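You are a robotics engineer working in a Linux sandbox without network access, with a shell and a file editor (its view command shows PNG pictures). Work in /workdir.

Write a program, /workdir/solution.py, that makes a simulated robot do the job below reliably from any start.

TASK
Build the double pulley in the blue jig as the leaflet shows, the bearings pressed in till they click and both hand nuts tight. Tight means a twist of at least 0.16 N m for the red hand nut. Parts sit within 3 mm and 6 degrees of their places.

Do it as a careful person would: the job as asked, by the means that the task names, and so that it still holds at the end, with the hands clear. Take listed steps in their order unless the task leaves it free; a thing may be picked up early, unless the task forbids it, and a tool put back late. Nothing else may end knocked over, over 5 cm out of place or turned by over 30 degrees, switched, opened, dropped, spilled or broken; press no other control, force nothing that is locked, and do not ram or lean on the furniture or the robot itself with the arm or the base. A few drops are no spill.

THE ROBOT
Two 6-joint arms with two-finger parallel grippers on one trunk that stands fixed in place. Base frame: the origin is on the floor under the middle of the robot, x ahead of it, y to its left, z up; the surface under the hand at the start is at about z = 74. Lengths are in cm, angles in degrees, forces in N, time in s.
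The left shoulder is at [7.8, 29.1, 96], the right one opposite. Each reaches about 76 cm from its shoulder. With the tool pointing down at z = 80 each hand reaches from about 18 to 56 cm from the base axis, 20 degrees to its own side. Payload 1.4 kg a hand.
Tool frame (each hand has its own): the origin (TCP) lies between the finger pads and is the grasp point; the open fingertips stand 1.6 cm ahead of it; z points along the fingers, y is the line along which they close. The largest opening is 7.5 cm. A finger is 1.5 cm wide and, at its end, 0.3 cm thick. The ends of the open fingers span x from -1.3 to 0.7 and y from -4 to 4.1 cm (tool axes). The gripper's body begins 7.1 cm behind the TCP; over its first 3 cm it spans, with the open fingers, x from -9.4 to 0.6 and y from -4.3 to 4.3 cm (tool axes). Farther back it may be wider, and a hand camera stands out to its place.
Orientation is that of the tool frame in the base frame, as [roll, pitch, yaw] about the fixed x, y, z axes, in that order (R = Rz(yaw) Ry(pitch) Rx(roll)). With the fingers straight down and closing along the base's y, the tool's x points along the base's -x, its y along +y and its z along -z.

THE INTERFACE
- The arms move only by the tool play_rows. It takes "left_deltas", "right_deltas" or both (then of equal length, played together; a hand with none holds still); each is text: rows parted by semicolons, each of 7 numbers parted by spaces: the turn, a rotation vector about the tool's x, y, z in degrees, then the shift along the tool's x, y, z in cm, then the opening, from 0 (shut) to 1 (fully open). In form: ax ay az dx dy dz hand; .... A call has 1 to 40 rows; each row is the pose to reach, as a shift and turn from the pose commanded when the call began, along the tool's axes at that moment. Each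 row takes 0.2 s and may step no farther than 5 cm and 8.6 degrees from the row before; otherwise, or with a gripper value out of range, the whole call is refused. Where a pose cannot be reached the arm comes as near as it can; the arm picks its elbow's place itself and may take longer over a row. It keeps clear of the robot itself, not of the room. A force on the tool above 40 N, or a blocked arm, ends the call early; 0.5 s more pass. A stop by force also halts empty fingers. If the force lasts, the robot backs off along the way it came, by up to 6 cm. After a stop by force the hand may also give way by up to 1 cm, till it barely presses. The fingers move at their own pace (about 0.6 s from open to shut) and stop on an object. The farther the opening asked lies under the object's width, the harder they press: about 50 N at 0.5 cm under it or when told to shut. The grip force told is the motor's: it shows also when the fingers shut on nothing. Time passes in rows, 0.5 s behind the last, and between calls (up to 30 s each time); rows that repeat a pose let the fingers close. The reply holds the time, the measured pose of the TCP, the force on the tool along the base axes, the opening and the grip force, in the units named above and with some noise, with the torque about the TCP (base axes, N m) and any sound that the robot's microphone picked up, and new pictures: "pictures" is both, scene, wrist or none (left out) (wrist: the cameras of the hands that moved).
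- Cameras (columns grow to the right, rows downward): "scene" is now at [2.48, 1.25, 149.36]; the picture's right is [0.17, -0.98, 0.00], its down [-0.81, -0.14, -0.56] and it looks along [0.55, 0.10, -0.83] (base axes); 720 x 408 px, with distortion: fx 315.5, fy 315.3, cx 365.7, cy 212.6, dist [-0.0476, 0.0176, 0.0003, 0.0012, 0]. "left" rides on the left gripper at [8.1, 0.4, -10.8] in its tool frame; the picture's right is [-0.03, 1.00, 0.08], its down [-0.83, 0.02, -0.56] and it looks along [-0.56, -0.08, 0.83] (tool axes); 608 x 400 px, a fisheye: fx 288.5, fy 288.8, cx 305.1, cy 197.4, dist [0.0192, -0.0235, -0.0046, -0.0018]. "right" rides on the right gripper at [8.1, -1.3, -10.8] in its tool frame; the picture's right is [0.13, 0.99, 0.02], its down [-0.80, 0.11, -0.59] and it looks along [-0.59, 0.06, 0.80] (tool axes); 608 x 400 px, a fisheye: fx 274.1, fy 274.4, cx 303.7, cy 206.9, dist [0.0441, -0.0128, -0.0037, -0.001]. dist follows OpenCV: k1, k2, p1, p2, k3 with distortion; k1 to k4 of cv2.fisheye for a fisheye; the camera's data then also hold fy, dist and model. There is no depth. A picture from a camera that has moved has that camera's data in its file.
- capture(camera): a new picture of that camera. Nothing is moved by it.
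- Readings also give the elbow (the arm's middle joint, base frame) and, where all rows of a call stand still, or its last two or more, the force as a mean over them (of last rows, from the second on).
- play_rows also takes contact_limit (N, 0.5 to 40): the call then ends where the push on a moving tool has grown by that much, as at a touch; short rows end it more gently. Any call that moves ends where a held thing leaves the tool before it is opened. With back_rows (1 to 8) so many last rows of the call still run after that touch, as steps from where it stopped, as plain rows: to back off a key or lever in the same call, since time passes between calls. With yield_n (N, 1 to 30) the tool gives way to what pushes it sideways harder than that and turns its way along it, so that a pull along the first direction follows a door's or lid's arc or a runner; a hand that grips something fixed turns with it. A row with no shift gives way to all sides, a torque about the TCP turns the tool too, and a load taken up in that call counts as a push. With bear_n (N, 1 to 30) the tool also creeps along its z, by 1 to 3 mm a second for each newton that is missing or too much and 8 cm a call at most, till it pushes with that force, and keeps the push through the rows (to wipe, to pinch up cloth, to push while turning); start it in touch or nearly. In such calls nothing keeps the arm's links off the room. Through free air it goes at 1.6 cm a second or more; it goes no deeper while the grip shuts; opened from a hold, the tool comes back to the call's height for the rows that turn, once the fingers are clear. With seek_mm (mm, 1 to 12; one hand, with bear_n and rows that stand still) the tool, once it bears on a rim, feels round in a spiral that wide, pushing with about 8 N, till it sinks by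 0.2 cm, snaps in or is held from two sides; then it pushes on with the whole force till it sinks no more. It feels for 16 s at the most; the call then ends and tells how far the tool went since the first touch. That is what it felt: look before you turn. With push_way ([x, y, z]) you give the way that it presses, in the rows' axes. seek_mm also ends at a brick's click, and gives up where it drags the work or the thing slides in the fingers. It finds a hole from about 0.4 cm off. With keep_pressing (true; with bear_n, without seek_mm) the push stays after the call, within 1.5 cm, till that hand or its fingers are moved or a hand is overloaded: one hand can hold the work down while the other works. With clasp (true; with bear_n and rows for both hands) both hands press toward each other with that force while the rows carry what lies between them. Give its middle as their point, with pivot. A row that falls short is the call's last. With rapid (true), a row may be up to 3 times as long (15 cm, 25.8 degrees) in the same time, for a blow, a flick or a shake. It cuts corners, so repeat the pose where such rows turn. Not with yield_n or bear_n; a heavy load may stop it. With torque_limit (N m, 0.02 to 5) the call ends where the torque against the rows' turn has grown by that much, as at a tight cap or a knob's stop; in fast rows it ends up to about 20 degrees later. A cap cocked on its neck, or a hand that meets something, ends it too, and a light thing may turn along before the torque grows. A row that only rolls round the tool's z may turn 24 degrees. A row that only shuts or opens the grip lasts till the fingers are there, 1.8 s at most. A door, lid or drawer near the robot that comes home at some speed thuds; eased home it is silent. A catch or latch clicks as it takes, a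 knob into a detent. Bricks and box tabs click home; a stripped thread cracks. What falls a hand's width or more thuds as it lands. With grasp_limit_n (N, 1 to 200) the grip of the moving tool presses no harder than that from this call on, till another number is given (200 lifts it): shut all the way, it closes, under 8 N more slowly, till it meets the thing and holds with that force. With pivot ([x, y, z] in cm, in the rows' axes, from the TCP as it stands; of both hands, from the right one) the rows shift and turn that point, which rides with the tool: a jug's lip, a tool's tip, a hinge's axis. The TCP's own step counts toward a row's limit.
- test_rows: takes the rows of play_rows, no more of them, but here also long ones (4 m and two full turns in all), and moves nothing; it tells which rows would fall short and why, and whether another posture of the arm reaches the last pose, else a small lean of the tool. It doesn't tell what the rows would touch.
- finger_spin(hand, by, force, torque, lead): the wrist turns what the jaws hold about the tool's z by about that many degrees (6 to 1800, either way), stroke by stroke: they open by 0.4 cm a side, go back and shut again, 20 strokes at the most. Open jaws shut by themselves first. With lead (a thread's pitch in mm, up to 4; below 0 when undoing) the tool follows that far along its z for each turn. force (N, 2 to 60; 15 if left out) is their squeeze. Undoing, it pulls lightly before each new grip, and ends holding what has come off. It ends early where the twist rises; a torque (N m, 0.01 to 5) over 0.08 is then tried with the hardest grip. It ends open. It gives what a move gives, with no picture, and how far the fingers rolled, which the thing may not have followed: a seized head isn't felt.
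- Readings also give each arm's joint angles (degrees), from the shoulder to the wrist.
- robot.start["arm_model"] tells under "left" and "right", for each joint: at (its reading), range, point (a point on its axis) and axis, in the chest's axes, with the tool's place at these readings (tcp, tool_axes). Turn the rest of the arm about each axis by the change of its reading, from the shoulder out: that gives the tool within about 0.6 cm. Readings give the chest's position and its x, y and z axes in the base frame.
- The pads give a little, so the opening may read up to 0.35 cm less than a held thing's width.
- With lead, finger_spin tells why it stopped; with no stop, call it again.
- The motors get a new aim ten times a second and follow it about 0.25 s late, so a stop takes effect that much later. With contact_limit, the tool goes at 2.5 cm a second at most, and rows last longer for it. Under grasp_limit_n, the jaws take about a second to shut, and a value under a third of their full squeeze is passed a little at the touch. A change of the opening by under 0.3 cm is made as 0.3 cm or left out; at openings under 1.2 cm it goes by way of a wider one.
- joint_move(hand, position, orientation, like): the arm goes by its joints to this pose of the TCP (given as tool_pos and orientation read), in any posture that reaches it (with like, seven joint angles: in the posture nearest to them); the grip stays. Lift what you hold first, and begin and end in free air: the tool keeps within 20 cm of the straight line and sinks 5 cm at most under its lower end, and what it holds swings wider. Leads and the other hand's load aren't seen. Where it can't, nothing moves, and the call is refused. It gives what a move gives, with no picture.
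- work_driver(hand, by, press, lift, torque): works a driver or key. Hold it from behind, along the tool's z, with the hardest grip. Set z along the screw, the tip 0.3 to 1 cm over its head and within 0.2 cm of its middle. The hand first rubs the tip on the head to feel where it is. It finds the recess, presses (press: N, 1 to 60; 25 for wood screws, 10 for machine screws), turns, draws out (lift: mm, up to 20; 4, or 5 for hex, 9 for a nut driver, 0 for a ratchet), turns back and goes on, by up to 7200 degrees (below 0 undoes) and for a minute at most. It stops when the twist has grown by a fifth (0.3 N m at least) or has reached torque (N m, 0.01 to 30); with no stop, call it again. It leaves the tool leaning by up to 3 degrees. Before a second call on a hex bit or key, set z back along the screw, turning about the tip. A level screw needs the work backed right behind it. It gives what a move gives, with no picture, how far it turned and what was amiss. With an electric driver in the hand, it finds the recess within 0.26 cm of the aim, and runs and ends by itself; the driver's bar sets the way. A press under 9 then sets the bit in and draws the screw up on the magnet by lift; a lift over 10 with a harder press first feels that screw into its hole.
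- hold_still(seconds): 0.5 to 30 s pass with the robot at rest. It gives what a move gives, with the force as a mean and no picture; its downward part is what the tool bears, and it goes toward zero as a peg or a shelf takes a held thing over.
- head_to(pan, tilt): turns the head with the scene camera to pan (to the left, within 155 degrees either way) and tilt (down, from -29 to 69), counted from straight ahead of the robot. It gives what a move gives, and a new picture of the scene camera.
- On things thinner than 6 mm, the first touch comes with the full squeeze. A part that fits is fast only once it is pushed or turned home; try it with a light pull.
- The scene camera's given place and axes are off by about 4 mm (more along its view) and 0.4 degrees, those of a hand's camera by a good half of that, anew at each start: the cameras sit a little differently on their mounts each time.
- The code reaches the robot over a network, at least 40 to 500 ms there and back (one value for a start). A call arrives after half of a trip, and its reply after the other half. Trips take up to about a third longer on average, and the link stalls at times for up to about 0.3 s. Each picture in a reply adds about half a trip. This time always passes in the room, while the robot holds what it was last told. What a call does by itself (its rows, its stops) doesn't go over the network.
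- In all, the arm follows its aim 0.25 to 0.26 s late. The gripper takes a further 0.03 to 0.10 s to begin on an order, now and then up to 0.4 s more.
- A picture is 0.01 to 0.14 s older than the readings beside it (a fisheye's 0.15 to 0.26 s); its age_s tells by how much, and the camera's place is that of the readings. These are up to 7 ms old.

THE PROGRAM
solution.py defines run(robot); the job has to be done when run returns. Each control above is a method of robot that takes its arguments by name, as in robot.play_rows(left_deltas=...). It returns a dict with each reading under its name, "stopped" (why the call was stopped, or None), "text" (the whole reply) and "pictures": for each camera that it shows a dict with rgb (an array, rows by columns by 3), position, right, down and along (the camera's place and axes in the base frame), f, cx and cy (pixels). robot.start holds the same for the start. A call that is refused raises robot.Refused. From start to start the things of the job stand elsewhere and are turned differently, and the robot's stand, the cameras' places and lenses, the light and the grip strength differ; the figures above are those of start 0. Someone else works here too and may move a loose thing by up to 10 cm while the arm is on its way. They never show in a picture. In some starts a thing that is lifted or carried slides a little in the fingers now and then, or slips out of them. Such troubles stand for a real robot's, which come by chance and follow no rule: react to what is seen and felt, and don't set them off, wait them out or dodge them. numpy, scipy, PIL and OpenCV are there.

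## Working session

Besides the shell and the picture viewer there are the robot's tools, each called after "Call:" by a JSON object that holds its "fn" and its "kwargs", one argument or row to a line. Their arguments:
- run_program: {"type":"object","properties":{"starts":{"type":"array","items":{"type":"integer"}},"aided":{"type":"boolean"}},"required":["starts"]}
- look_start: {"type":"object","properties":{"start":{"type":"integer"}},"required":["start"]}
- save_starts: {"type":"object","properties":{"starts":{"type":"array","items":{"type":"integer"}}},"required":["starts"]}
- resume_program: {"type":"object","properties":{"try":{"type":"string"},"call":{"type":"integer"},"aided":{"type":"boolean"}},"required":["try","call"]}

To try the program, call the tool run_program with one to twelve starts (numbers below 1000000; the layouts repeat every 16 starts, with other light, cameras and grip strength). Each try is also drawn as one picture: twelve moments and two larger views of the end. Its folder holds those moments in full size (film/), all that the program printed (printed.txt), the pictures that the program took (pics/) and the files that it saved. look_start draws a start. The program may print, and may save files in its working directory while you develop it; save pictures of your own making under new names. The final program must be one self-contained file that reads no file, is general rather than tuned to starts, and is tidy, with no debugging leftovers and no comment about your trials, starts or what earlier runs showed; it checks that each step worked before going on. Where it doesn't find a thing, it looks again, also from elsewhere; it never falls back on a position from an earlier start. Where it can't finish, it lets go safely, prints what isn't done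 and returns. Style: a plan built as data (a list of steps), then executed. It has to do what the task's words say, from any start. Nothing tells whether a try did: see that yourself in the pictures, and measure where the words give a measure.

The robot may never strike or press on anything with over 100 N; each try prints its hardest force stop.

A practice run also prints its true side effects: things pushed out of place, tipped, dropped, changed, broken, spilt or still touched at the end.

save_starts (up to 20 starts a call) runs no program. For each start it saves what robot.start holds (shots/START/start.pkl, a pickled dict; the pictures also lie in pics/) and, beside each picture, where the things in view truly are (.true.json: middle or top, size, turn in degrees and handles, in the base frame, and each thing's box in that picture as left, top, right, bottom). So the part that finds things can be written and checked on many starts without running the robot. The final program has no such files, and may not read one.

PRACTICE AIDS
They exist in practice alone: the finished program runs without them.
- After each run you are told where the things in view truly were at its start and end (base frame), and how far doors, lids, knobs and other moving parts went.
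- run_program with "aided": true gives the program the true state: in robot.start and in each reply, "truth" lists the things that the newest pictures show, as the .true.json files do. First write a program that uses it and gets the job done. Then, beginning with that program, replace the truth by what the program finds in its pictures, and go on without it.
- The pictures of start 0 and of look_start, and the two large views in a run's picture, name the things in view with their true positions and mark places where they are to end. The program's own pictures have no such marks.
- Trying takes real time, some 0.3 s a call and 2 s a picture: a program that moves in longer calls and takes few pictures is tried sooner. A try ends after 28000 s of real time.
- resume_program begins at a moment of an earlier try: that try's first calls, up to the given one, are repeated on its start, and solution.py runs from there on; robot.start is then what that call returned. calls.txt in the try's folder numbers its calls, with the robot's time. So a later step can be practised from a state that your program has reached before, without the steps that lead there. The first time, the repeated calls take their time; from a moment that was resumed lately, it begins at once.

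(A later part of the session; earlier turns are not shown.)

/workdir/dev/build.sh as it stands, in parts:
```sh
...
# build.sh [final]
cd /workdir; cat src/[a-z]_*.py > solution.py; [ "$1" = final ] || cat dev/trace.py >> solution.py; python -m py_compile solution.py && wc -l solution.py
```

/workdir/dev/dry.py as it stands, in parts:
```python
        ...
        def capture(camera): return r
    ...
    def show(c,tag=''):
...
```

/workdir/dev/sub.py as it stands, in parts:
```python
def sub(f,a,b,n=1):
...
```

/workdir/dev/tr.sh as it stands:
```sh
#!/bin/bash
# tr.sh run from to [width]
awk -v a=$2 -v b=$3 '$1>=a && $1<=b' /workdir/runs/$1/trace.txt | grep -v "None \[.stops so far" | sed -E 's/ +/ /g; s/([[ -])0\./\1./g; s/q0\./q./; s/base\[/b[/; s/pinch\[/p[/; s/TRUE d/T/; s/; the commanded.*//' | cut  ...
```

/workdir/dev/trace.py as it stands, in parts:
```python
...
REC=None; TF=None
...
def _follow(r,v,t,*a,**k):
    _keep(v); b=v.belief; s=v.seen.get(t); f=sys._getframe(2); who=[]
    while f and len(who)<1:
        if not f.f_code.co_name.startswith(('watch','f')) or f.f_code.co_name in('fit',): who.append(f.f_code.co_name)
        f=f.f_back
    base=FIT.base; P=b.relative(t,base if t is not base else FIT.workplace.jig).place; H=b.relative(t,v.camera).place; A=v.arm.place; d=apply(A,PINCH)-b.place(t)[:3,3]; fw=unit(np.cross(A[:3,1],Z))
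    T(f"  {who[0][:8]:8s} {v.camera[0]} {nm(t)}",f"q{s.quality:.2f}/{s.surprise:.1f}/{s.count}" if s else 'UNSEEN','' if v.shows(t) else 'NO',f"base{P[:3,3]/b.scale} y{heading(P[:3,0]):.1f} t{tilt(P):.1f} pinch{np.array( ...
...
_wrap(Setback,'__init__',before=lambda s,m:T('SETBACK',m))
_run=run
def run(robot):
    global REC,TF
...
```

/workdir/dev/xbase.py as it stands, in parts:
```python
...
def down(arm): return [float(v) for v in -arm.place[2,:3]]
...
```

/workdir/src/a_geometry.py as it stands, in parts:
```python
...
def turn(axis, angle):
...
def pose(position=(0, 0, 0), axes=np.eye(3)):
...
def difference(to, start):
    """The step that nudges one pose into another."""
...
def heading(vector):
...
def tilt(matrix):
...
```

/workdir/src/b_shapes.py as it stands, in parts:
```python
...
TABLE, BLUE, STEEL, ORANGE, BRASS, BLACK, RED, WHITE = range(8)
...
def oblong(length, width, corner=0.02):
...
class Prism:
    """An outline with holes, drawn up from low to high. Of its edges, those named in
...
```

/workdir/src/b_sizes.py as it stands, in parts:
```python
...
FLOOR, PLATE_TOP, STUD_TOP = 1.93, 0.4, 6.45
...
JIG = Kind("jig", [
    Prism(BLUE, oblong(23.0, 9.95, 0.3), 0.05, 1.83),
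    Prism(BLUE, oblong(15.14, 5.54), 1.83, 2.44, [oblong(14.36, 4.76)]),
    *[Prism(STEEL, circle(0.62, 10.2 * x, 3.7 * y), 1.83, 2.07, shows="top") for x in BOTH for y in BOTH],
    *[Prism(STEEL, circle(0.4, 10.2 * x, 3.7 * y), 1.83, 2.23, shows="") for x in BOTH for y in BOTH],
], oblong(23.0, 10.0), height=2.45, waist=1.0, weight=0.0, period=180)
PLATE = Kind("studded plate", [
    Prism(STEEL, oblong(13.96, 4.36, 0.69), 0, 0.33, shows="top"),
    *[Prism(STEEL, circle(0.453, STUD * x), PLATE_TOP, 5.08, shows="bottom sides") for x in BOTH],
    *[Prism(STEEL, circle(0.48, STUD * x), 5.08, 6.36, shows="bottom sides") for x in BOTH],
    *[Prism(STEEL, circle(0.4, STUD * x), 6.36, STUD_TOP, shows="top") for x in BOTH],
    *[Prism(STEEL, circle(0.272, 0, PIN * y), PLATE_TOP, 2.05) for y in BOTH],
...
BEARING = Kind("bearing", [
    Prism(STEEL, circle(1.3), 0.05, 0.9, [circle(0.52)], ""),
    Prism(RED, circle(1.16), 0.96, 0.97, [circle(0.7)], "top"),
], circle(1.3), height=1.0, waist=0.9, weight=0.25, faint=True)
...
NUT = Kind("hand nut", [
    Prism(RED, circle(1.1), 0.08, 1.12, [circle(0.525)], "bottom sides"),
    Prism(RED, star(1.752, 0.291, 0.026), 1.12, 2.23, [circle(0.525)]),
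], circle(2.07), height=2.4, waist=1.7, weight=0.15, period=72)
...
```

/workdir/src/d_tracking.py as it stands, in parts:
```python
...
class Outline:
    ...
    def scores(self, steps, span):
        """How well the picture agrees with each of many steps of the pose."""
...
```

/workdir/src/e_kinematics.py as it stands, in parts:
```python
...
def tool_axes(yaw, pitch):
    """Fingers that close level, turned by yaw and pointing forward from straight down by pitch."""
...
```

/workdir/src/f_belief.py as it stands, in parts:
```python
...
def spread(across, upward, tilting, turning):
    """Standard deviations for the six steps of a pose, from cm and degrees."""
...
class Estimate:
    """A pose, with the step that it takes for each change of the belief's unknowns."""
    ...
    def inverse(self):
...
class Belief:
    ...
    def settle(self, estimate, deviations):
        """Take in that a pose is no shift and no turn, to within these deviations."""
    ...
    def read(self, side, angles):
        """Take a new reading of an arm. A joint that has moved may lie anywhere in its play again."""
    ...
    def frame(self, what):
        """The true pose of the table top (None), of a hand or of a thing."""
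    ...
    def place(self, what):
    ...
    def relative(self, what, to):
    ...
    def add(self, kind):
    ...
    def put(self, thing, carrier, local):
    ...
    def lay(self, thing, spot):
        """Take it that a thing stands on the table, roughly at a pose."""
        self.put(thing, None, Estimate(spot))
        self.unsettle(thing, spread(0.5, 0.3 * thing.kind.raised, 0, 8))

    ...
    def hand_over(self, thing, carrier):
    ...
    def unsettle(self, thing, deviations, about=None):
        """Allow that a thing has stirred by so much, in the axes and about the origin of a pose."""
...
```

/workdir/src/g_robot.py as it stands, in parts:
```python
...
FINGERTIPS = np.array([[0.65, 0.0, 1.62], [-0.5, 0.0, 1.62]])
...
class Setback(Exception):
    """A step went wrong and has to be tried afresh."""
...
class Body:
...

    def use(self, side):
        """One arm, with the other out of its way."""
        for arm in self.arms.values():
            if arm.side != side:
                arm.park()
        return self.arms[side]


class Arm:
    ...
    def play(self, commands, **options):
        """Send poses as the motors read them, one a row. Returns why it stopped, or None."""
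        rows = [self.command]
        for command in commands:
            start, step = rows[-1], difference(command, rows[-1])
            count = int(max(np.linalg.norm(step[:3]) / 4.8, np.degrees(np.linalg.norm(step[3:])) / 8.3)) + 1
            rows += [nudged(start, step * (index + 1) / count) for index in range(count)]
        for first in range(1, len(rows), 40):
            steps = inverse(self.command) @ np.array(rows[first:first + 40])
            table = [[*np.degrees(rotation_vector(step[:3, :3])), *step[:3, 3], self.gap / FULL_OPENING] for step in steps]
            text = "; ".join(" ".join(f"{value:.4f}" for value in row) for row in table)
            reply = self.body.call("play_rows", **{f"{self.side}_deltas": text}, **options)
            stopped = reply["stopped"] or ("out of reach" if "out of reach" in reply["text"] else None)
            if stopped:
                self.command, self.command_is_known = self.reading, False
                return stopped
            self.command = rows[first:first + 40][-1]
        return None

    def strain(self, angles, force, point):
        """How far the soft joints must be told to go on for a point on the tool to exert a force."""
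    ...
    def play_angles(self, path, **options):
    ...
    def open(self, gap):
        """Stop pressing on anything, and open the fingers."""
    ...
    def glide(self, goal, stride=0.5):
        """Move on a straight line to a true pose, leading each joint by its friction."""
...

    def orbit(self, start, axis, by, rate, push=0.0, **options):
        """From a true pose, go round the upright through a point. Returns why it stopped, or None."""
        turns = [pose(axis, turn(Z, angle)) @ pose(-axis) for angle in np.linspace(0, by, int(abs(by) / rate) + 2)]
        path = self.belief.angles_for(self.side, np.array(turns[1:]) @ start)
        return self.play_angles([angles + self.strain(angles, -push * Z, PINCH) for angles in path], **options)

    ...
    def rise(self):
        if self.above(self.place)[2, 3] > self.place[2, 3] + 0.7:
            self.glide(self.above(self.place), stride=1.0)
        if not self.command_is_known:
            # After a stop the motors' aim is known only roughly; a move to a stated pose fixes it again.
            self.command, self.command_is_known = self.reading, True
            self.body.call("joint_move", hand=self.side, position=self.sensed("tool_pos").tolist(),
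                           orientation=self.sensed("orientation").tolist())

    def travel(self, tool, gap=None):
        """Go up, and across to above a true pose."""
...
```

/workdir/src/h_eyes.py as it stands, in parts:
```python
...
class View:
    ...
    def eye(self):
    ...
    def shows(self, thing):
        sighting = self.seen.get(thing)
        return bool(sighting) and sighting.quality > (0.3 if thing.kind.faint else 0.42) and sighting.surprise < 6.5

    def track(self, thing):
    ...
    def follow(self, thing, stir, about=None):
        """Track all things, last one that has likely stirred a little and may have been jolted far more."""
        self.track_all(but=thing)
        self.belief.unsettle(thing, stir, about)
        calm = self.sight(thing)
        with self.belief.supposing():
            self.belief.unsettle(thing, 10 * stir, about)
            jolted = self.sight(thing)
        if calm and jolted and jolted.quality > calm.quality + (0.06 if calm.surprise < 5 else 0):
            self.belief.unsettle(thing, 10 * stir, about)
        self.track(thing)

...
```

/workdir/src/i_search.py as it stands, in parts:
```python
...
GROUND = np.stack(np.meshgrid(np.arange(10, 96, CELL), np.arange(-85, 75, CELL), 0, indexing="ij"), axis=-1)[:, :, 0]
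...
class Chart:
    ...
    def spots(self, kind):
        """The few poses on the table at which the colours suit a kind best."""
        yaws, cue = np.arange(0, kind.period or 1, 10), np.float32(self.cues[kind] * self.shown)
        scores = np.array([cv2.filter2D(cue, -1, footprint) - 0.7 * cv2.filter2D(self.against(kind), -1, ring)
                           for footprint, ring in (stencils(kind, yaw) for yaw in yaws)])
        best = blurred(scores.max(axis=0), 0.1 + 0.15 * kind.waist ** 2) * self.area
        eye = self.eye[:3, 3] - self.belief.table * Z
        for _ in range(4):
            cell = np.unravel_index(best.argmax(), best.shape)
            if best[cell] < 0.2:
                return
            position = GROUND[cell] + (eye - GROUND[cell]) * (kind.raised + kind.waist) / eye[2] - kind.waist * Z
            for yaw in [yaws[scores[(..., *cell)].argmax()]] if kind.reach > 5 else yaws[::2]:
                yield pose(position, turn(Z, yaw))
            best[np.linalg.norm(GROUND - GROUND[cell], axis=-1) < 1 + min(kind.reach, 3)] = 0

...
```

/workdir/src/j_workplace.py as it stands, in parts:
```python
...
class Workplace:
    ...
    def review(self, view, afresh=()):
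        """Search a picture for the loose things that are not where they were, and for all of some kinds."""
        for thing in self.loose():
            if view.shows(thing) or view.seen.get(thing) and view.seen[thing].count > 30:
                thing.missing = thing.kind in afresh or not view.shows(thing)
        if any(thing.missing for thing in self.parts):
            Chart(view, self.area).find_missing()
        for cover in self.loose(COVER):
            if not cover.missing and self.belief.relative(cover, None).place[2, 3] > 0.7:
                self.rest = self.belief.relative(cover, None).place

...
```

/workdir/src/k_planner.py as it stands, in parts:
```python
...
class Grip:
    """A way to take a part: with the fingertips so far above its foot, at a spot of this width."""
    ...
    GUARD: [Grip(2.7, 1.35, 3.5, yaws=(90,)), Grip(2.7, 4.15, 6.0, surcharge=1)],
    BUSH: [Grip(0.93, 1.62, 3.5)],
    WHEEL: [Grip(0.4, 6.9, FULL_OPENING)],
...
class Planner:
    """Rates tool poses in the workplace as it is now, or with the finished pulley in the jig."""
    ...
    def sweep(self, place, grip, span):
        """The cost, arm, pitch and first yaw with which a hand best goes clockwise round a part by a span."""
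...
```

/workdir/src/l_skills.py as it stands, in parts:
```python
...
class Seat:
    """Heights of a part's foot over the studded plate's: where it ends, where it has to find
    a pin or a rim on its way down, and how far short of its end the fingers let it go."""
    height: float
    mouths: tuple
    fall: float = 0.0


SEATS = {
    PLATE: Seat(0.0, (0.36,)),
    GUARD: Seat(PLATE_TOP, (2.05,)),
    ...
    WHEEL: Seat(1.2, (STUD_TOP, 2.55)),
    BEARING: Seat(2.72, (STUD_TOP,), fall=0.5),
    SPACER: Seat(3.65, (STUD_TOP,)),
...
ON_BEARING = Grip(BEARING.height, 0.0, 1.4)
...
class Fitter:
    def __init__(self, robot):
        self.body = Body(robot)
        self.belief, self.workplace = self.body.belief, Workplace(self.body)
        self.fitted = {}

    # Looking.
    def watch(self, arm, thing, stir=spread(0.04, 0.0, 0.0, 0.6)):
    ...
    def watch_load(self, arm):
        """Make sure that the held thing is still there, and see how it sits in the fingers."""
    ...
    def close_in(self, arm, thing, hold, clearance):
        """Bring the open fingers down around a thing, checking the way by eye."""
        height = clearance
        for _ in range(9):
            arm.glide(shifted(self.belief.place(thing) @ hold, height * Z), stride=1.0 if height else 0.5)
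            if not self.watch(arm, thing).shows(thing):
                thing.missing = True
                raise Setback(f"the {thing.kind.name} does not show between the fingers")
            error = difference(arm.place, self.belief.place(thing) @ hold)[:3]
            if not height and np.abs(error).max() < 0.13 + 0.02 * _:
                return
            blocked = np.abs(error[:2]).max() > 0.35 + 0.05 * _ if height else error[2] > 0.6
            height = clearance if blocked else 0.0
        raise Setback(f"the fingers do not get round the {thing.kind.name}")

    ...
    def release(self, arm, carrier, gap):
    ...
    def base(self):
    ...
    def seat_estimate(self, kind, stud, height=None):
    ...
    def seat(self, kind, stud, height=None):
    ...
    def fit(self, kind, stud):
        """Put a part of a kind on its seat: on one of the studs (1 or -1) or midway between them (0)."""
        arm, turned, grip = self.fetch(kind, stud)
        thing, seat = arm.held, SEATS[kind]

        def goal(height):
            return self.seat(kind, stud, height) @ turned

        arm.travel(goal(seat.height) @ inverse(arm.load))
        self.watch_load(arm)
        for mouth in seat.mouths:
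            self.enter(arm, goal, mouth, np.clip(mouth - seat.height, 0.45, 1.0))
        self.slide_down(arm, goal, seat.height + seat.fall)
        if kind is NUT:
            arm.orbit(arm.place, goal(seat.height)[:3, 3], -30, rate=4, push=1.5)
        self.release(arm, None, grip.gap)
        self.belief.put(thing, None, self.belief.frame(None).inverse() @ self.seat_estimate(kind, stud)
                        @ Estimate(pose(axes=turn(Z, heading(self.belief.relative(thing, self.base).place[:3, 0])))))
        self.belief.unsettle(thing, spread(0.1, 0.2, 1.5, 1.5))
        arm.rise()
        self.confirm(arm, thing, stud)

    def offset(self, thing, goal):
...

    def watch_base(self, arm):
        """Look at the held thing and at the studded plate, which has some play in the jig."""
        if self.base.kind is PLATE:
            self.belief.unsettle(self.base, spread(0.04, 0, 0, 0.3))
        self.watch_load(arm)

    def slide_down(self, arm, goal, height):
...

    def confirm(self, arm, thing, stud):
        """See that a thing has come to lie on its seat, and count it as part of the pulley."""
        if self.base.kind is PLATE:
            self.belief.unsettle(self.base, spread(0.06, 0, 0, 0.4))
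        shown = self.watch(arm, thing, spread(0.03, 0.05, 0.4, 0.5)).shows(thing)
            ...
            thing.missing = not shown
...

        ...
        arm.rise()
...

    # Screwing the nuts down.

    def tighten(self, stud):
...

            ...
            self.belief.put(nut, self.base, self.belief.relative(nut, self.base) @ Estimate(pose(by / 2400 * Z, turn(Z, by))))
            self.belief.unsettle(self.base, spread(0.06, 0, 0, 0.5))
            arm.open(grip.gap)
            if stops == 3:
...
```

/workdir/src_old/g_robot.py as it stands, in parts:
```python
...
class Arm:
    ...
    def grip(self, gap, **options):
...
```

```bash
cd /workdir/dev && python - <<'E'
from sub import sub
# A
sub('src/g_robot.py','''                self.command, self.command_is_known = self.reading, False
                return stopped
''','''                self.command_is_known = False
                self.body.aim_at_readings()
                return stopped
''')
sub('src/g_robot.py','''            self.command, self.command_is_known = self.reading, True
            self.body.call''','''            self.command_is_known = True
            self.body.aim_at_readings()
            self.body.call''')
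sub('src/g_robot.py','''    def use(self, side):''','''    def aim_at_readings(self):
        """A stop or a move by the joints leaves both arms aiming at where they are."""
        for arm in self.arms.values():
            arm.command = arm.reading

    def use(self, side):''')
# B
sub('src/h_eyes.py','''sighting.quality > (0.3 if thing.kind.faint else 0.42) and sighting.surprise < 6.5
''','''sighting.quality > (0.35 if thing.kind.faint else 0.4) and sighting.surprise < 6.5

    def misses(self, thing):
        """Whether a thing should be in plain view but does not show."""
        return bool(self.seen.get(thing)) and self.seen[thing].count > 40 and not self.shows(thing)
''')
sub('src/l_skills.py','if not self.watch(arm, thing).shows(thing):','if self.watch(arm, thing).misses(thing):')
sub('src/j_workplace.py','view.shows(thing) or view.seen.get(thing) and view.seen[thing].count > 30:','view.shows(thing) or view.misses(thing):')
# C
sub('src/l_skills.py','PLATE: Seat(0.0, (0.36,))','PLATE: Seat(0.0, (0.62,))')
sub('src/b_sizes.py','Prism(BLUE, oblong(23.0, 9.95, 0.3), 0.05, 1.83),','Prism(BLUE, oblong(23.0, 9.95, 0.3), 0.05, 1.83, shows="top sides"),')
sub('src/f_belief.py','spread(0.5, 0.3 * thing.kind.raised, 0, 8)','spread(0.5, 0.2 if thing.kind is JIG else 0.3 * spot[2, 3], 0, 8)')
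# D
sub('src/k_planner.py','Grip(0.93, 1.62, 3.5)','Grip(1.15, 1.62, 3.5)')
# F
sub('src/h_eyes.py','''        if calm and jolted and jolted.quality > calm.quality + (0.06 if calm.surprise < 5 else 0):
            self.belief.unsettle(thing, 10 * stir, about)
''','''        if calm and jolted and jolted.quality > 0.48:
            if jolted.quality * jolted.count > (1.12 if calm.surprise < 5 else 0.98) * calm.quality * calm.count:
                self.belief.unsettle(thing, 10 * stir, about)
''')
# cover on table or rest
sub('src/i_search.py','''            position = GROUND[cell] + (eye - GROUND[cell]) * (kind.raised + kind.waist) / eye[2] - kind.waist * Z
            for yaw in [yaws[scores[(..., *cell)].argmax()]] if kind.reach > 5 else yaws[::2]:
                yield pose(position, turn(Z, yaw))
''','''            for height in {0, kind.raised}:
                position = GROUND[cell] + (eye - GROUND[cell]) * (height + kind.waist) / eye[2] - kind.waist * Z
                for yaw in [yaws[scores[(..., *cell)].argmax()]] if kind.reach > 5 else yaws[::2]:
                    yield pose(position, turn(Z, yaw))
''')
# E
sub('src/l_skills.py','''    a pin or a rim on its way down, and how far short of its end the fingers let it go."""
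    height: float
    mouths: tuple
    fall: float = 0.0
''','''    a pin or a rim on its way down, and how far short of its end it may stay till it is pressed."""
    height: float
    mouths: tuple
    short: float = 0.0
''')
sub('src/l_skills.py','Seat(2.72, (STUD_TOP,), fall=0.5)','Seat(2.65, (STUD_TOP,), short=0.65)')
sub('src/l_skills.py','.fall','.short',0)
sub('src/l_skills.py','''        self.release(arm, None, grip.gap)
        self.belief.put(thing, None, self.belief.frame(None).inverse() @ self.seat_estimate(kind, stud)
                        @ Estimate(pose(axes=turn(Z, heading(self.belief.relative(thing, self.base).place[:3, 0])))))
        self.belief.unsettle(thing, spread(0.1, 0.2, 1.5, 1.5))
        arm.rise()
        self.confirm(arm, thing, stud)
''','''        self.release(arm, None, grip.gap)
        self.confirm(arm, thing, stud, seat.short)
''')
s=open('/workdir/src/l_skills.py').read()
a=s.index('    def confirm(self'); b=s.index('    # Screwing the nuts down.')
s=s[:a]+'''    def confirm(self, arm, thing, stud, short=0.0):
        """Rise, see that a thing lies on its seat or at most so far short of it, and count it as fitted."""
        turned = Estimate(pose(axes=turn(Z, heading(self.belief.relative(thing, self.base).place[:3, 0]))))
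        self.belief.put(thing, thing.carrier, self.belief.frame(thing.carrier).inverse() @ self.seat_estimate(thing.kind, stud) @ turned)
        self.belief.unsettle(thing, spread(0.1, 0.2 + short / 3, 1.5 + 5 * short, 1.5))
        arm.rise()
        self.stir_base()
        shown = self.watch(arm, thing, spread(0.03, 0.05, 0.4, 0.5)).shows(thing)
        seated = (self.seat_estimate(thing.kind, stud) @ turned).inverse() @ self.belief.frame(thing)
        if not shown or (np.abs(seated.place[:3, 3]) > 0.27 + short * Z).any() or tilt(seated.place) > 18 / thing.kind.reach:
            thing.missing = not shown and thing.carrier is None
            raise Setback(f"the {thing.kind.name} does not lie on its seat")
        self.belief.settle(seated, spread(0.2 if thing.kind is PLATE else 0.05, (0.1 if thing.kind is NUT else 0.04) + short, 0.4 + 20 * short, np.inf))
        self.belief.hand_over(thing, self.base)
        self.fitted[thing.kind, stud] = thing

    # Pressing the bearings in.

    def press(self, stud):
        """Push a bearing down, with a fingertip on either side of the stud, until it clicks."""
        bearing, tip = self.fitted[BEARING, stud], FINGERTIPS[0] - 0.15 * X
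        _, side, pitch, yaw = Planner(self.workplace).sweep(self.belief.place(bearing), ON_BEARING, 0)
        arm, axes, clicks = self.body.use(side), tool_axes(yaw, pitch), self.body.clicks

        def over(height):
            foot = self.belief.relative(bearing, self.base).place[2, 3] / self.belief.scale
            return pose(self.seat(BEARING, stud, foot + BEARING.height)[:3, 3] + height * Z - axes @ tip, axes)

        arm.travel(over(0), 2.8)
        self.watch(arm, self.base)
        if stud not in self.clicked:
            for _ in range(4):
                arm.glide(over(0.6), stride=0.7)
                self.watch(arm, self.base)
                if np.abs(difference(arm.place, over(0))[:2]).max() < 0.15:
                    break
            arm.gap = ON_BEARING.gap
            arm.glide(over(0), stride=0.15)
            arm.push(tip, 32, until=lambda: self.body.clicks > clicks)
            arm.open(2.8)
            if self.body.clicks == clicks:
                raise Setback("the bearing did not click")
            self.clicked.add(stud)
        self.confirm(arm, bearing, stud)

'''+s[b:]
open('/workdir/src/l_skills.py','w').write(s)
sub('src/l_skills.py','        self.fitted = {}\n','        self.fitted, self.clicked = {}, set()\n')
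sub('src/l_skills.py','''    def watch_base(self, arm):
        """Look at the held thing and at the studded plate, which has some play in the jig."""
        if self.base.kind is PLATE:
            self.belief.unsettle(self.base, spread(0.04, 0, 0, 0.3))
        self.watch_load(arm)
''','''    def stir_base(self):
        """Allow for the play that the studded plate has in the jig."""
        if self.base.kind is PLATE:
            self.belief.unsettle(self.base, spread(0.05, 0, 0, 0.35))

    def watch_base(self, arm):
        self.stir_base()
        self.watch_load(arm)
''')
sub('src/l_skills.py','            self.belief.unsettle(self.base, spread(0.06, 0, 0, 0.5))\n','            self.stir_base()\n')
sub('src/g_robot.py','''    def orbit(self''','''    def push(self, point, most, until):
        """Press down with a point of the tool, harder and harder till something happens, then ease off."""
        angles, force, stopped = self.angles, 0, None
        while force < most and not until() and not stopped:
            stopped = self.play_angles([angles + self.strain(angles, -(force + more) * Z, point) for more in (1.3, 2.7, 4)])
            force += 4
        self.play_angles([angles + self.strain(angles, -less * Z, point) for less in np.linspace(0 if stopped else force, 0, 8)[1:]])

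    def orbit(self''')
sub('dev/trace.py',"startswith(('watch','f'))","startswith(('watch','f','passed'))")
sub('dev/trace.py',"_run=run\n","""def _end(f):
    try:
        tr=REC.r.capture(camera='scene').get('truth')
    except Exception as e: print(e)
_run=run
""".replace("""def _end(f):
    try:
        tr=REC.r.capture(camera='scene').get('truth')
    except Exception as e: print(e)
""",""))
E
cd ..; dev/build.sh; cat dev/sv.py
```

```text
1915 solution.py
from load import load; import sys,pickle,copy,glob,time; g=load(); exec(open('/workdir/dev/xbase.py').read().split('class Rec')[0],g); globals().update(g)
from mont import mont
STARTS=[0,1,2,3,4,5,7,8,9,10,12,13]
def logof(s): return pickle.load(open(f'/workdir/runs/024_start{s}/log.pkl','rb'))
def bodyat(r):
    class R: start=r
    body=Body(R)
    for s,a in body.arms.items(): body.belief.read(s,a.angles)
    return body
KN={v:k for k,v in TN.items()}
def truths(s):
    out=[]
    for c,kw,r in logof(s):
        for t in r.get('truth',[]):
            if t['name'] in KN and not any(np.linalg.norm(np.subtract(t['centre'],u['centre']))<.5 for k,u in out): out.append((KN[t['name']],t))
    return out
```

Call:
{"fn": "run_program", "kwargs": {
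  "starts": [9,10,11,12,13,14,15,19],
  "aided": true
}}

```text
start 9: the program ran to its end; ended at 1839 s after 701 calls; force stops 0; side effects: none; picture: runs/027_start9/film.png
truly, at the start (base frame, cm): studded side plate middle [52.0, 30.8, 77.1], turned -97.0 degrees; orange cable guard middle [37.4, 19.7, 76.0], turned 158.0 degrees; drilled side plate middle [52.3, -17.6, 75.4], turned 67.0 degrees; brass bush middle [62.4, -11.5, 75.0], turned 118.0 degrees; black pulley wheel middle [34.1, 45.5, 75.0], turned 124.0 degrees; white spacer middle [62.1, 12.8, 74.4], turned -29.0 degrees; brass bush middle [39.9, 28.2, 75.0], turned 126.0 degrees; black pulley wheel middle [44.5, -28.2, 75.0], turned -54.0 degrees; white spacer middle [31.0, -11.7, 74.4], turned -6.0 degrees; ball bearing middle [60.5, 7.3, 74.4], turned -84.0 degrees; red hand nut middle [33.0, 31.4, 75.1], turned -13.0 degrees; ball bearing middle [33.3, -24.6, 74.4], turned -165.0 degrees; red hand nut middle [31.0, 9.7, 75.1], turned -86.0 degrees; plate rest middle [52.8, -17.6, 74.6], turned -122.0 degrees
truly, at the end (base frame, cm): studded side plate middle [52.1, 9.3, 79.1], turned -89.0 degrees; orange cable guard middle [52.1, 9.4, 78.3], turned 91.0 degrees; drilled side plate middle [52.1, 9.4, 80.6], turned 91.0 degrees; black pulley wheel middle [52.0, 13.9, 78.2], turned 38.0 degrees; black pulley wheel middle [52.2, 4.8, 78.2], turned -21.0 degrees; ball bearing middle [52.0, 13.9, 79.0], turned -78.0 degrees; red hand nut middle [51.9, 14.0, 82.1], turned 146.0 degrees; ball bearing middle [52.2, 4.8, 79.0], turned -164.0 degrees; red hand nut middle [52.1, 4.9, 82.1], turned 145.0 degrees
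To press the first bearing in till it clicks: the bearing did not click.
The pulley is built.

start 10: the program ran to its end; ended at 1474 s after 737 calls; force stops 0; side effects: none; picture: runs/027_start10/film.png
truly, at the start (base frame, cm): studded side plate middle [71.2, 2.0, 76.3], turned 64.0 degrees; orange cable guard middle [35.3, -33.8, 75.2], turned 55.0 degrees; drilled side plate middle [52.0, -45.6, 74.6], turned -43.0 degrees; brass bush middle [44.9, -32.0, 74.2], turned 1.0 degrees; black pulley wheel middle [61.6, 21.4, 74.2], turned 39.0 degrees; white spacer middle [44.0, 23.9, 73.6], turned -79.0 degrees; brass bush middle [46.1, 17.5, 74.2], turned -35.0 degrees; black pulley wheel middle [40.3, -53.2, 74.2], turned 40.0 degrees; white spacer middle [61.1, -50.1, 73.6], turned -151.0 degrees; ball bearing middle [51.2, 21.7, 73.6], turned -159.0 degrees; red hand nut middle [42.8, -37.3, 74.3], turned 31.0 degrees; ball bearing middle [67.1, -17.0, 73.6], turned 151.0 degrees; red hand nut middle [37.9, -8.9, 74.3], turned 174.0 degrees; plate rest middle [51.5, -45.7, 73.8], turned -79.0 degrees
truly, at the end (base frame, cm): studded side plate middle [62.6, -21.0, 77.6], turned 50.0 degrees; orange cable guard middle [62.5, -20.9, 76.9], turned 49.0 degrees; drilled side plate middle [63.2, -21.1, 79.0], turned 50.0 degrees; black pulley wheel middle [59.6, -24.2, 77.3], turned -5.0 degrees; white spacer middle [60.0, -24.4, 79.0], turned -139.0 degrees; black pulley wheel middle [65.3, -17.6, 76.1], turned 90.0 degrees; ball bearing middle [59.8, -24.3, 78.1], turned 121.0 degrees; red hand nut middle [60.6, -24.5, 81.4], turned 166.0 degrees; red hand nut middle [66.5, -17.9, 79.7], turned 7.0 degrees; plate rest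 middle [51.5, -45.7, 73.8], turned -79.0 degrees
To tighten the second hand nut: the fingers missed the hand nut.
To tighten the second hand nut: the fingers missed the hand nut.
To tighten the second hand nut: the fingers missed the hand nut.
To tighten the second hand nut: the fingers missed the hand nut.
To tighten the second hand nut: the fingers missed the hand nut.
To tighten the second hand nut: the fingers missed the hand nut.
To tighten the second hand nut: the fingers missed the hand nut.
Not done: tighten the second hand nut.

start 11: the program ran to its end; ended at 375 s after 174 calls; force stops 0; side effects: none; picture: runs/027_start11/film.png
truly, at the start (base frame, cm): studded side plate middle [57.1, 7.8, 76.6], turned 115.0 degrees; orange cable guard middle [59.4, -3.6, 75.5], turned -4.0 degrees; drilled side plate middle [54.7, -36.1, 75.0], turned 88.0 degrees; brass bush middle [37.6, -11.3, 74.6], turned -126.0 degrees; black pulley wheel middle [58.5, 23.3, 74.6], turned -76.0 degrees; white spacer middle [34.7, 10.1, 74.1], turned -59.0 degrees; brass bush middle [62.4, 0.0, 74.6], turned 11.0 degrees; black pulley wheel middle [26.1, -42.2, 74.6], turned -22.0 degrees; white spacer middle [31.3, -14.9, 74.1], turned -64.0 degrees; ball bearing middle [34.7, -5.1, 74.1], turned 136.0 degrees; red hand nut middle [49.4, 24.1, 74.7], turned -70.0 degrees; ball bearing middle [47.7, -36.0, 74.1], turned 120.0 degrees; red hand nut middle [28.7, -34.1, 74.7], turned 132.0 degrees; plate rest middle [54.5, -35.6, 74.2], turned -67.0 degrees
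truly, at the end (base frame, cm): studded side plate middle [49.1, -9.6, 78.5], turned 81.0 degrees; orange cable guard middle [49.0, -9.5, 77.8], turned 81.0 degrees; drilled side plate middle [54.7, -36.1, 75.0], turned 88.0 degrees; brass bush middle [49.8, -5.3, 76.8], turned -125.0 degrees; black pulley wheel middle [58.5, 23.3, 74.6], turned -76.0 degrees; white spacer middle [34.7, 10.1, 74.1], turned -59.0 degrees; brass bush middle [48.4, -13.8, 76.8], turned 24.0 degrees; black pulley wheel middle [26.1, -42.2, 74.6], turned -22.0 degrees; white spacer middle [31.3, -14.9, 74.1], turned -64.0 degrees; ball bearing middle [34.7, -5.1, 74.1], turned 136.0 degrees; red hand nut middle [49.4, 24.1, 74.7], turned -70.0 degrees; ball bearing middle [47.7, -36.0, 74.1], turned 120.0 degrees; red hand nut middle [28.7, -34.1, 74.7], turned 132.0 degrees; yellow weight plate middle [50.6, 72.8, 77.3], turned -10.0 degrees; red weight plate middle [51.4, 77.2, 79.1], turned -10.0 degrees; blue weight plate middle [52.1, 81.5, 78.1], turned -10.0 degrees
To put the first wheel on: the right arm was stopped: out of reach.
To put the first wheel on: the right arm was stopped: out of reach.
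To put the first wheel on: the right arm was stopped: out of reach.
To put the first wheel on: the right arm was stopped: out of reach.
To put the first wheel on: the right arm was stopped: out of reach.
To put the first wheel on: the right arm was stopped: out of reach.
To put the first wheel on: the right arm was stopped: out of reach.
Not done: put the first wheel on; put the second wheel on; put the first bearing on; put the second bearing on; press the first bearing in till it clicks; press the second bearing in till it clicks; put the first spacer on; put the second spacer on; lay the drilled plate on; put the first hand nut on; put the second hand nut on; tighten the first hand nut; tighten the second hand nut.

start 12: the program ran to its end; ended at 1668 s after 637 calls; force stops 0; side effects: none; picture: runs/027_start12/film.png
truly, at the start (base frame, cm): studded side plate middle [32.8, 25.7, 77.0], turned -94.0 degrees; orange cable guard middle [47.6, 13.4, 76.0], turned 122.0 degrees; drilled side plate middle [58.6, -27.5, 75.4], turned 86.0 degrees; brass bush middle [43.9, -32.7, 75.0], turned 140.0 degrees; black pulley wheel middle [53.7, 28.4, 75.1], turned -82.0 degrees; white spacer middle [33.3, 3.0, 74.5], turned -94.0 degrees; brass bush middle [42.9, 3.6, 75.0], turned 142.0 degrees; black pulley wheel middle [64.6, 0.4, 75.1], turned 144.0 degrees; white spacer middle [55.0, -15.3, 74.5], turned 69.0 degrees; ball bearing middle [57.4, 18.0, 74.5], turned -172.0 degrees; red hand nut middle [37.9, -21.9, 75.1], turned -77.0 degrees; ball bearing middle [49.9, -22.2, 74.5], turned -146.0 degrees; red hand nut middle [51.8, 18.2, 75.1], turned -164.0 degrees; plate rest middle [58.3, -27.1, 74.6], turned -105.0 degrees
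truly, at the end (base frame, cm): studded side plate middle [49.1, -3.4, 78.9], turned -88.0 degrees; orange cable guard middle [49.1, -3.4, 78.2], turned 92.0 degrees; drilled side plate middle [49.2, -3.4, 80.4], turned 92.0 degrees; black pulley wheel middle [49.0, 0.9, 78.1], turned -139.0 degrees; black pulley wheel middle [49.3, -7.7, 78.1], turned 121.0 degrees; ball bearing middle [49.0, 0.9, 78.8], turned 157.0 degrees; red hand nut middle [49.3, -7.8, 81.8], turned -78.0 degrees; ball bearing middle [49.3, -7.7, 78.8], turned -123.0 degrees; red hand nut middle [48.9, 1.0, 81.8], turned 140.0 degrees; yellow weight plate middle [33.6, 79.9, 77.7], turned 5.0 degrees; red weight plate middle [33.8, 82.1, 79.6], turned 2.0 degrees; slotted plate holder middle [33.6, 88.7, 75.3], turned -88.0 degrees
The pulley is built.

start 13: the program ran to its end; ended at 801 s after 412 calls; force stops 0; side effects: none; picture: runs/027_start13/film.png
truly, at the start (base frame, cm): studded side plate middle [61.2, 44.2, 76.4], turned 137.0 degrees; orange cable guard middle [49.7, 25.5, 75.3], turned 74.0 degrees; drilled side plate middle [64.1, -8.1, 74.5], turned 35.0 degrees; brass bush middle [41.2, 36.3, 74.3], turned -64.0 degrees; black pulley wheel middle [68.6, 25.6, 74.3], turned -165.0 degrees; white spacer middle [44.9, 4.3, 73.7], turned -12.0 degrees; brass bush middle [36.5, 26.2, 74.3], turned 148.0 degrees; black pulley wheel middle [66.5, 10.2, 74.3], turned -104.0 degrees; white spacer middle [49.2, 33.3, 73.7], turned -104.0 degrees; ball bearing middle [46.7, -26.1, 73.7], turned -76.0 degrees; red hand nut middle [41.6, 46.5, 74.4], turned -18.0 degrees; ball bearing middle [33.6, 4.4, 73.7], turned -39.0 degrees; red hand nut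 middle [44.8, -5.6, 74.4], turned -135.0 degrees; plate rest middle [64.3, -8.7, 73.8], turned -122.0 degrees
truly, at the end (base frame, cm): studded side plate middle [55.0, 11.8, 78.4], turned 92.0 degrees; orange cable guard middle [55.0, 11.8, 77.6], turned 92.0 degrees; drilled side plate middle [64.1, -8.1, 74.5], turned 35.0 degrees; black pulley wheel middle [55.2, 7.2, 77.5], turned 116.0 degrees; white spacer middle [44.9, 4.3, 73.7], turned -12.0 degrees; black pulley wheel middle [54.9, 16.3, 77.5], turned -151.0 degrees; white spacer middle [49.2, 33.3, 73.7], turned -104.0 degrees; ball bearing middle [55.2, 7.2, 78.4], turned -8.0 degrees; red hand nut middle [41.6, 46.5, 74.4], turned -18.0 degrees; ball bearing middle [54.9, 16.3, 78.3], turned -14.0 degrees; red hand nut middle [44.8, -5.6, 74.4], turned -135.0 degrees
To press the second bearing in till it clicks: the bearing did not click.
To press the second bearing in till it clicks: the bearing did not click.
To press the second bearing in till it clicks: the bearing did not click.
To press the second bearing in till it clicks: the bearing did not click.
To press the second bearing in till it clicks: the bearing did not click.
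To press the second bearing in till it clicks: the bearing did not click.
To press the second bearing in till it clicks: the bearing did not click.
Not done: press the second bearing in till it clicks; put the first spacer on; put the second spacer on; lay the drilled plate on; put the first hand nut on; put the second hand nut on; tighten the first hand nut; tighten the second hand nut.

start 14: the program ran to its end; ended at 1005 s after 479 calls; force stops 0; side effects: none; picture: runs/027_start14/film.png
truly, at the start (base frame, cm): studded side plate middle [48.6, 33.6, 77.6], turned 165.0 degrees; orange cable guard middle [34.5, 22.7, 76.5], turned -18.0 degrees; drilled side plate middle [60.0, -13.3, 75.8], turned 78.0 degrees; brass bush middle [50.9, 16.9, 75.5], turned -48.0 degrees; black pulley wheel middle [56.8, -1.7, 75.5], turned -95.0 degrees; white spacer middle [53.0, 3.8, 74.9], turned 148.0 degrees; brass bush middle [43.6, -42.8, 75.5], turned 158.0 degrees; black pulley wheel middle [51.8, -22.4, 75.5], turned -93.0 degrees; white spacer middle [49.5, -9.9, 74.9], turned -9.0 degrees; ball bearing middle [39.6, 30.6, 74.9], turned -93.0 degrees; red hand nut middle [35.8, -6.3, 75.6], turned 78.0 degrees; ball bearing middle [53.1, -31.9, 74.9], turned 5.0 degrees; red hand nut middle [27.9, 28.3, 75.6], turned -94.0 degrees
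truly, at the end (base frame, cm): studded side plate middle [46.4, 2.6, 79.5], turned 102.0 degrees; orange cable guard middle [46.4, 2.6, 78.8], turned -78.0 degrees; drilled side plate middle [46.4, 2.6, 81.0], turned 102.0 degrees; black pulley wheel middle [47.4, -1.8, 78.6], turned -96.0 degrees; white spacer middle [45.5, 7.0, 80.3], turned 113.0 degrees; black pulley wheel middle [45.5, 6.9, 78.6], turned -35.0 degrees; ball bearing middle [45.5, 6.9, 79.4], turned -124.0 degrees; red hand nut middle [45.5, 7.1, 83.2], turned 73.0 degrees; red hand nut middle [27.9, 28.3, 75.6], turned -94.0 degrees; yellow weight plate middle [17.1, 79.5, 78.1], turned 12.0 degrees; red weight plate middle [16.1, 83.8, 80.0], turned 12.0 degrees; blue weight plate middle [15.2, 88.1, 78.9], turned 12.0 degrees; slotted plate holder middle [14.7, 90.3, 75.7], turned -78.0 degrees
To put the first wheel on: the wheel does not show between the fingers.
To press the first bearing in till it clicks: the bearing did not click.
To put the second hand nut on: the left arm was stopped: out of reach.
To put the second hand nut on: the left arm was stopped: out of reach.
To put the second hand nut on: the left arm was stopped: out of reach.
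To put the second hand nut on: the left arm was stopped: out of reach.
To put the second hand nut on: the left arm was stopped: out of reach.
To put the second hand nut on: the left arm was stopped: out of reach.
To put the second hand nut on: the left arm was stopped: out of reach.
Not done: put the second hand nut on; tighten the first hand nut; tighten the second hand nut.

start 15: the program ran to its end; ended at 1586 s after 612 calls; force stops 0; side effects: none; picture: runs/027_start15/film.png
truly, at the start (base frame, cm): studded side plate middle [49.1, 34.9, 76.6], turned 102.0 degrees; orange cable guard middle [52.0, -11.4, 75.5], turned 174.0 degrees; drilled side plate middle [63.2, -16.5, 75.0], turned 132.0 degrees; brass bush middle [37.0, 5.4, 74.6], turned 106.0 degrees; black pulley wheel middle [36.2, 39.8, 74.6], turned -69.0 degrees; white spacer middle [43.2, 4.9, 74.1], turned -174.0 degrees; brass bush middle [58.1, -4.6, 74.6], turned -1.0 degrees; black pulley wheel middle [44.2, -22.6, 74.6], turned -109.0 degrees; white spacer middle [53.9, 22.5, 74.1], turned 79.0 degrees; ball bearing middle [39.8, 10.9, 74.1], turned -81.0 degrees; red hand nut middle [28.0, 23.8, 74.7], turned -133.0 degrees; ball bearing middle [34.5, 23.4, 74.1], turned -42.0 degrees; red hand nut middle [38.3, -3.1, 74.7], turned 136.0 degrees; plate rest middle [63.3, -16.1, 74.2], turned -48.0 degrees; leaflet middle [72.3, 21.3, 87.1], turned -82.0 degrees
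truly, at the end (base frame, cm): studded side plate middle [48.1, 12.4, 78.5], turned 96.0 degrees; orange cable guard middle [48.0, 12.4, 77.8], turned -84.0 degrees; drilled side plate middle [48.1, 12.4, 79.9], turned -84.0 degrees; black pulley wheel middle [47.6, 16.7, 77.6], turned -138.0 degrees; black pulley wheel middle [48.4, 8.1, 77.6], turned -54.0 degrees; red hand nut middle [48.6, 8.1, 81.3], turned -11.0 degrees; red hand nut middle [47.6, 16.5, 81.3], turned -85.0 degrees
The pulley is built.

start 19: the program ran to its end; ended at 962 s after 482 calls; force stops 0; side effects: none; picture: runs/027_start19/film.png
truly, at the start (base frame, cm): studded side plate middle [65.0, -10.1, 77.8], turned -63.0 degrees; orange cable guard middle [36.4, 13.8, 76.7], turned -152.0 degrees; drilled side plate middle [64.2, -33.1, 76.0], turned 95.0 degrees; brass bush middle [50.3, 13.5, 75.7], turned 149.0 degrees; black pulley wheel middle [53.3, -27.6, 75.7], turned 138.0 degrees; white spacer middle [38.5, 0.4, 75.1], turned -28.0 degrees; brass bush middle [47.0, 8.6, 75.7], turned 109.0 degrees; black pulley wheel middle [49.2, -36.7, 75.7], turned 53.0 degrees; white spacer middle [35.8, -20.0, 75.1], turned -123.0 degrees; ball bearing middle [33.7, 23.0, 75.1], turned -160.0 degrees; red hand nut middle [46.5, 22.5, 75.8], turned -73.0 degrees; ball bearing middle [44.4, -8.5, 75.1], turned 109.0 degrees; red hand nut middle [39.4, -24.6, 75.8], turned 55.0 degrees
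truly, at the end (base frame, cm): studded side plate middle [52.8, -8.5, 79.8], turned -89.0 degrees; orange cable guard middle [52.7, -8.5, 79.0], turned 88.0 degrees; drilled side plate middle [56.9, -11.8, 80.2], turned 17.0 degrees; black pulley wheel middle [52.7, -4.0, 78.9], turned -163.0 degrees; white spacer middle [52.7, -4.1, 80.6], turned -36.0 degrees; black pulley wheel middle [52.9, -13.0, 78.9], turned 129.0 degrees; white spacer middle [52.8, -13.0, 80.6], turned -121.0 degrees; ball bearing middle [52.9, -13.0, 79.7], turned -177.0 degrees; red hand nut middle [46.5, 22.5, 75.8], turned -73.0 degrees; ball bearing middle [52.7, -4.0, 79.7], turned 109.0 degrees; red hand nut middle [39.4, -24.6, 75.8], turned 55.0 degrees; yellow weight plate middle [39.4, 72.8, 78.3], turned 1.0 degrees; red weight plate middle [39.3, 77.2, 80.2], turned 1.0 degrees; blue weight plate middle [39.3, 81.6, 79.1], turned 1.0 degrees; slotted plate holder middle [39.3, 83.8, 75.9], turned -89.0 degrees; red weight plate middle [39.2, 90.4, 80.2], turned 1.0 degrees
To lay the drilled plate on: the right arm was stopped: stopped in row 9 (right hand): the held thing left the tool; the commanded pose is now the measured one.
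To lay the drilled plate on: no drilled plate is to be seen.
To lay the drilled plate on: the drilled plate is not where it was.
To lay the drilled plate on: the drilled plate is not where it was.
To lay the drilled plate on: the drilled plate is not where it was.
To lay the drilled plate on: no drilled plate is to be seen.
To lay the drilled plate on: no drilled plate is to be seen.
Not done: lay the drilled plate on; put the first hand nut on; put the second hand nut on; tighten the first hand nut; tighten the second hand nut.
```

```bash
cd /workdir && grep -m1 "out of reach" runs/027_start11/trace.txt | cut -c1-400; grep -B1 -m1 "out of reach" runs/027_start11/trace.txt | head -1| cut -c1-200;  grep -B2 -m1 "out of reach" runs/027_start14/trace.txt | cut -c1-400; dev/tr.sh 027_start10 0 75 130 | grep -v close_in | tail -22
```

```text
129    >> play_rows None ["right hand out of reach, approached as far as the arm can: row 4 (row 4: the arm would meet the robot's body; short by 0.4 cm and 0.0 degrees)"]
128   close_in r whee10 q0.72/1.5/313  base[-38.41 18.44 -1.83] y-87.7 t0.4 pinch[-0.17 -0.13 3.61] op7.45 F-2 TRUE d[-0.2 -0.3 0.1] t0
443  take hand13 left cost 2.2 pitch 30 roll 0 at [28.34 27.99] q [-16   9 153   9 -29 -60] to [47.67 -1.46] [-37  45  74  34   1   7]
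445   take     l hand13 q0.81/1.8/156  base[30.12 12.97 -1.92] y-124.7 t0.2 pinch[-0.09 0.05 12.40] op6.01 F0 TRUE d[0.9 0.1 -0.0] t0
446    >> play_rows None ["left hand out of reach, approached as far as the arm can: row 9 (row 9: the arm would meet the robot's body; short by 0.8 cm and 0.0 degrees)"]
33 fit r stud1 q.80/2.2/347 b[.46 .04 11.76] y-.4 t0.3 p[-3.49 -3.07 3.50] op0.84 F-2 T[-.9 -.5 .3] t1
35 enter r stud1 q.83/0.7/347 b[-.01 -.27 2.91] y0.1 t0.2 p[-3.45 -3.07 3.49] op0.84 F-4 T[-.7 -.3 .1] t1
37 enter r stud1 q.81/1.3/361 b[.10 -.14 3.20] y0.2 t0.1 p[-3.48 -3.11 3.49] op0.84 F-3 T[-.6 -.2 .1] t1
39 enter r stud1 q.84/1.1/349 b[.23 -.36 2.31] y0.0 t0.7 p[-3.54 -3.08 3.49] op0.84 F-2 T[-.5 -.2 .0] t0
41 enter r stud1 q.71/1.5/349 b[.22 .22 2.34] y0.4 t1.2 p[-3.45 -3.12 3.47] op0.84 F-1 T[-.5 -.2 .0] t2
43 enter r stud1 q.82/0.9/351 b[-.01 -.04 3.07] y0.1 t0.1 p[-3.50 -3.12 3.47] op0.84 F-3 T[-.5 -.2 .0] t0
45 enter r stud1 q.83/2.1/353 b[.07 -.37 2.29] y-.1 t0.6 p[-3.48 -3.11 3.56] op0.84 F-1 T[-.4 -.2 .1] t1
47 enter r stud1 q.77/3.5/327 b[-.47 -.34 2.08] y0.0 t2.4 p[-3.35 -3.08 3.67] op0.84 F-1 T[-.4 -.1 -.0] t3
49 slide_do r stud1 q.80/1.3/364 b[.01 -.44 2.25] y-.1 t1.1 p[-3.51 -3.07 3.53] op0.84 F-1 T[-.4 -.2 .0] t1
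52 confirm r stud1 q.79/3.8/381 b[-.25 -.26 2.10] y0.4 t2.4 p[-3.27 -3.16 10.41] op4.03 F-1 T[-.5 -.3 .1] t3
52 STEP stand the guard on its pins cpu 22 scale .961
52 take guar2 right cost 1.1 pitch 25 roll 0 at [34.02 -33.91] q [ -3 12 144 2 13 26] to [55.34 -16.43] [18 53 70 36 15 25]
54 take r guar2 q.90/0.4/133 b[-22.67 17.36 -2.86] y-21.1 t2.1 p[-.16 .37 12.29] op3.53 F-1 T[-.8 -.4 .3] t0 !bear11:0.08/1
60 grasp r guar2 q.76/0.7/146 b[-22.57 17.22 -3.07] y-20.1 t2.5 p[-.06 .02 3.50] op1.25 F-0 T[-.8 -.3 .3] t0 !dril3:0.15/2
62 take r guar2 q.83/1.2/139 b[-22.65 16.92 .21] y-20.2 t2.5 p[-.11 .01 3.51] op1.25 F1 T[-.6 -.4 .4] t0 !dril3:0.11/1
65 fit r guar2 q.86/0.9/141 b[-.60 -.22 10.11] y-.2 t0.3 p[-.10 .00 3.52] op1.25 F-0 T[-1.0 -.5 .3] t2 !bear11:0.09/1 !dril3:0.26/
67 enter r guar2 q.88/1.2/140 b[.12 .21 2.60] y0.0 t0.7 p[-.09 -.01 3.55] op1.25 F-0 T[-.9 -.5 .2] t2 !bear11:0.09/2 !dril3:0.30/1
69 enter r guar2 q.86/1.7/139 b[-.07 .09 .59] y0.2 t0.5 p[-.15 -.01 3.55] op1.25 F-0 T[-.9 -.5 .3] t3 !bear11:0.09/2 !dril3:0.33/1
71 slide_do r guar2 q.85/1.6/138 b[-.04 .12 .49] y-.1 t0.6 p[-.14 -.01 3.52] op1.25 F-0 T[-1.0 -.5 .2] t3 !bear11:0.09/2 !dril3:0.
74 confirm r guar2 q.91/1.4/148 b[-.02 .09 .56] y-.2 t0.3 p[-.07 -.19 9.80] op3.55 F1 T[-.9 -.5 .3] t3 !bear11:0.08/1 !dril3:0.26/
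74 STEP put the first bush on cpu 26 scale .959
74 take bush4 right cost .8 pitch 25 roll 0 at [43.56 -32.40] q [ -2 30 123 1 0 -3] to [56.07 -12.92] [ 20 57 66 33 -2 -15]
```

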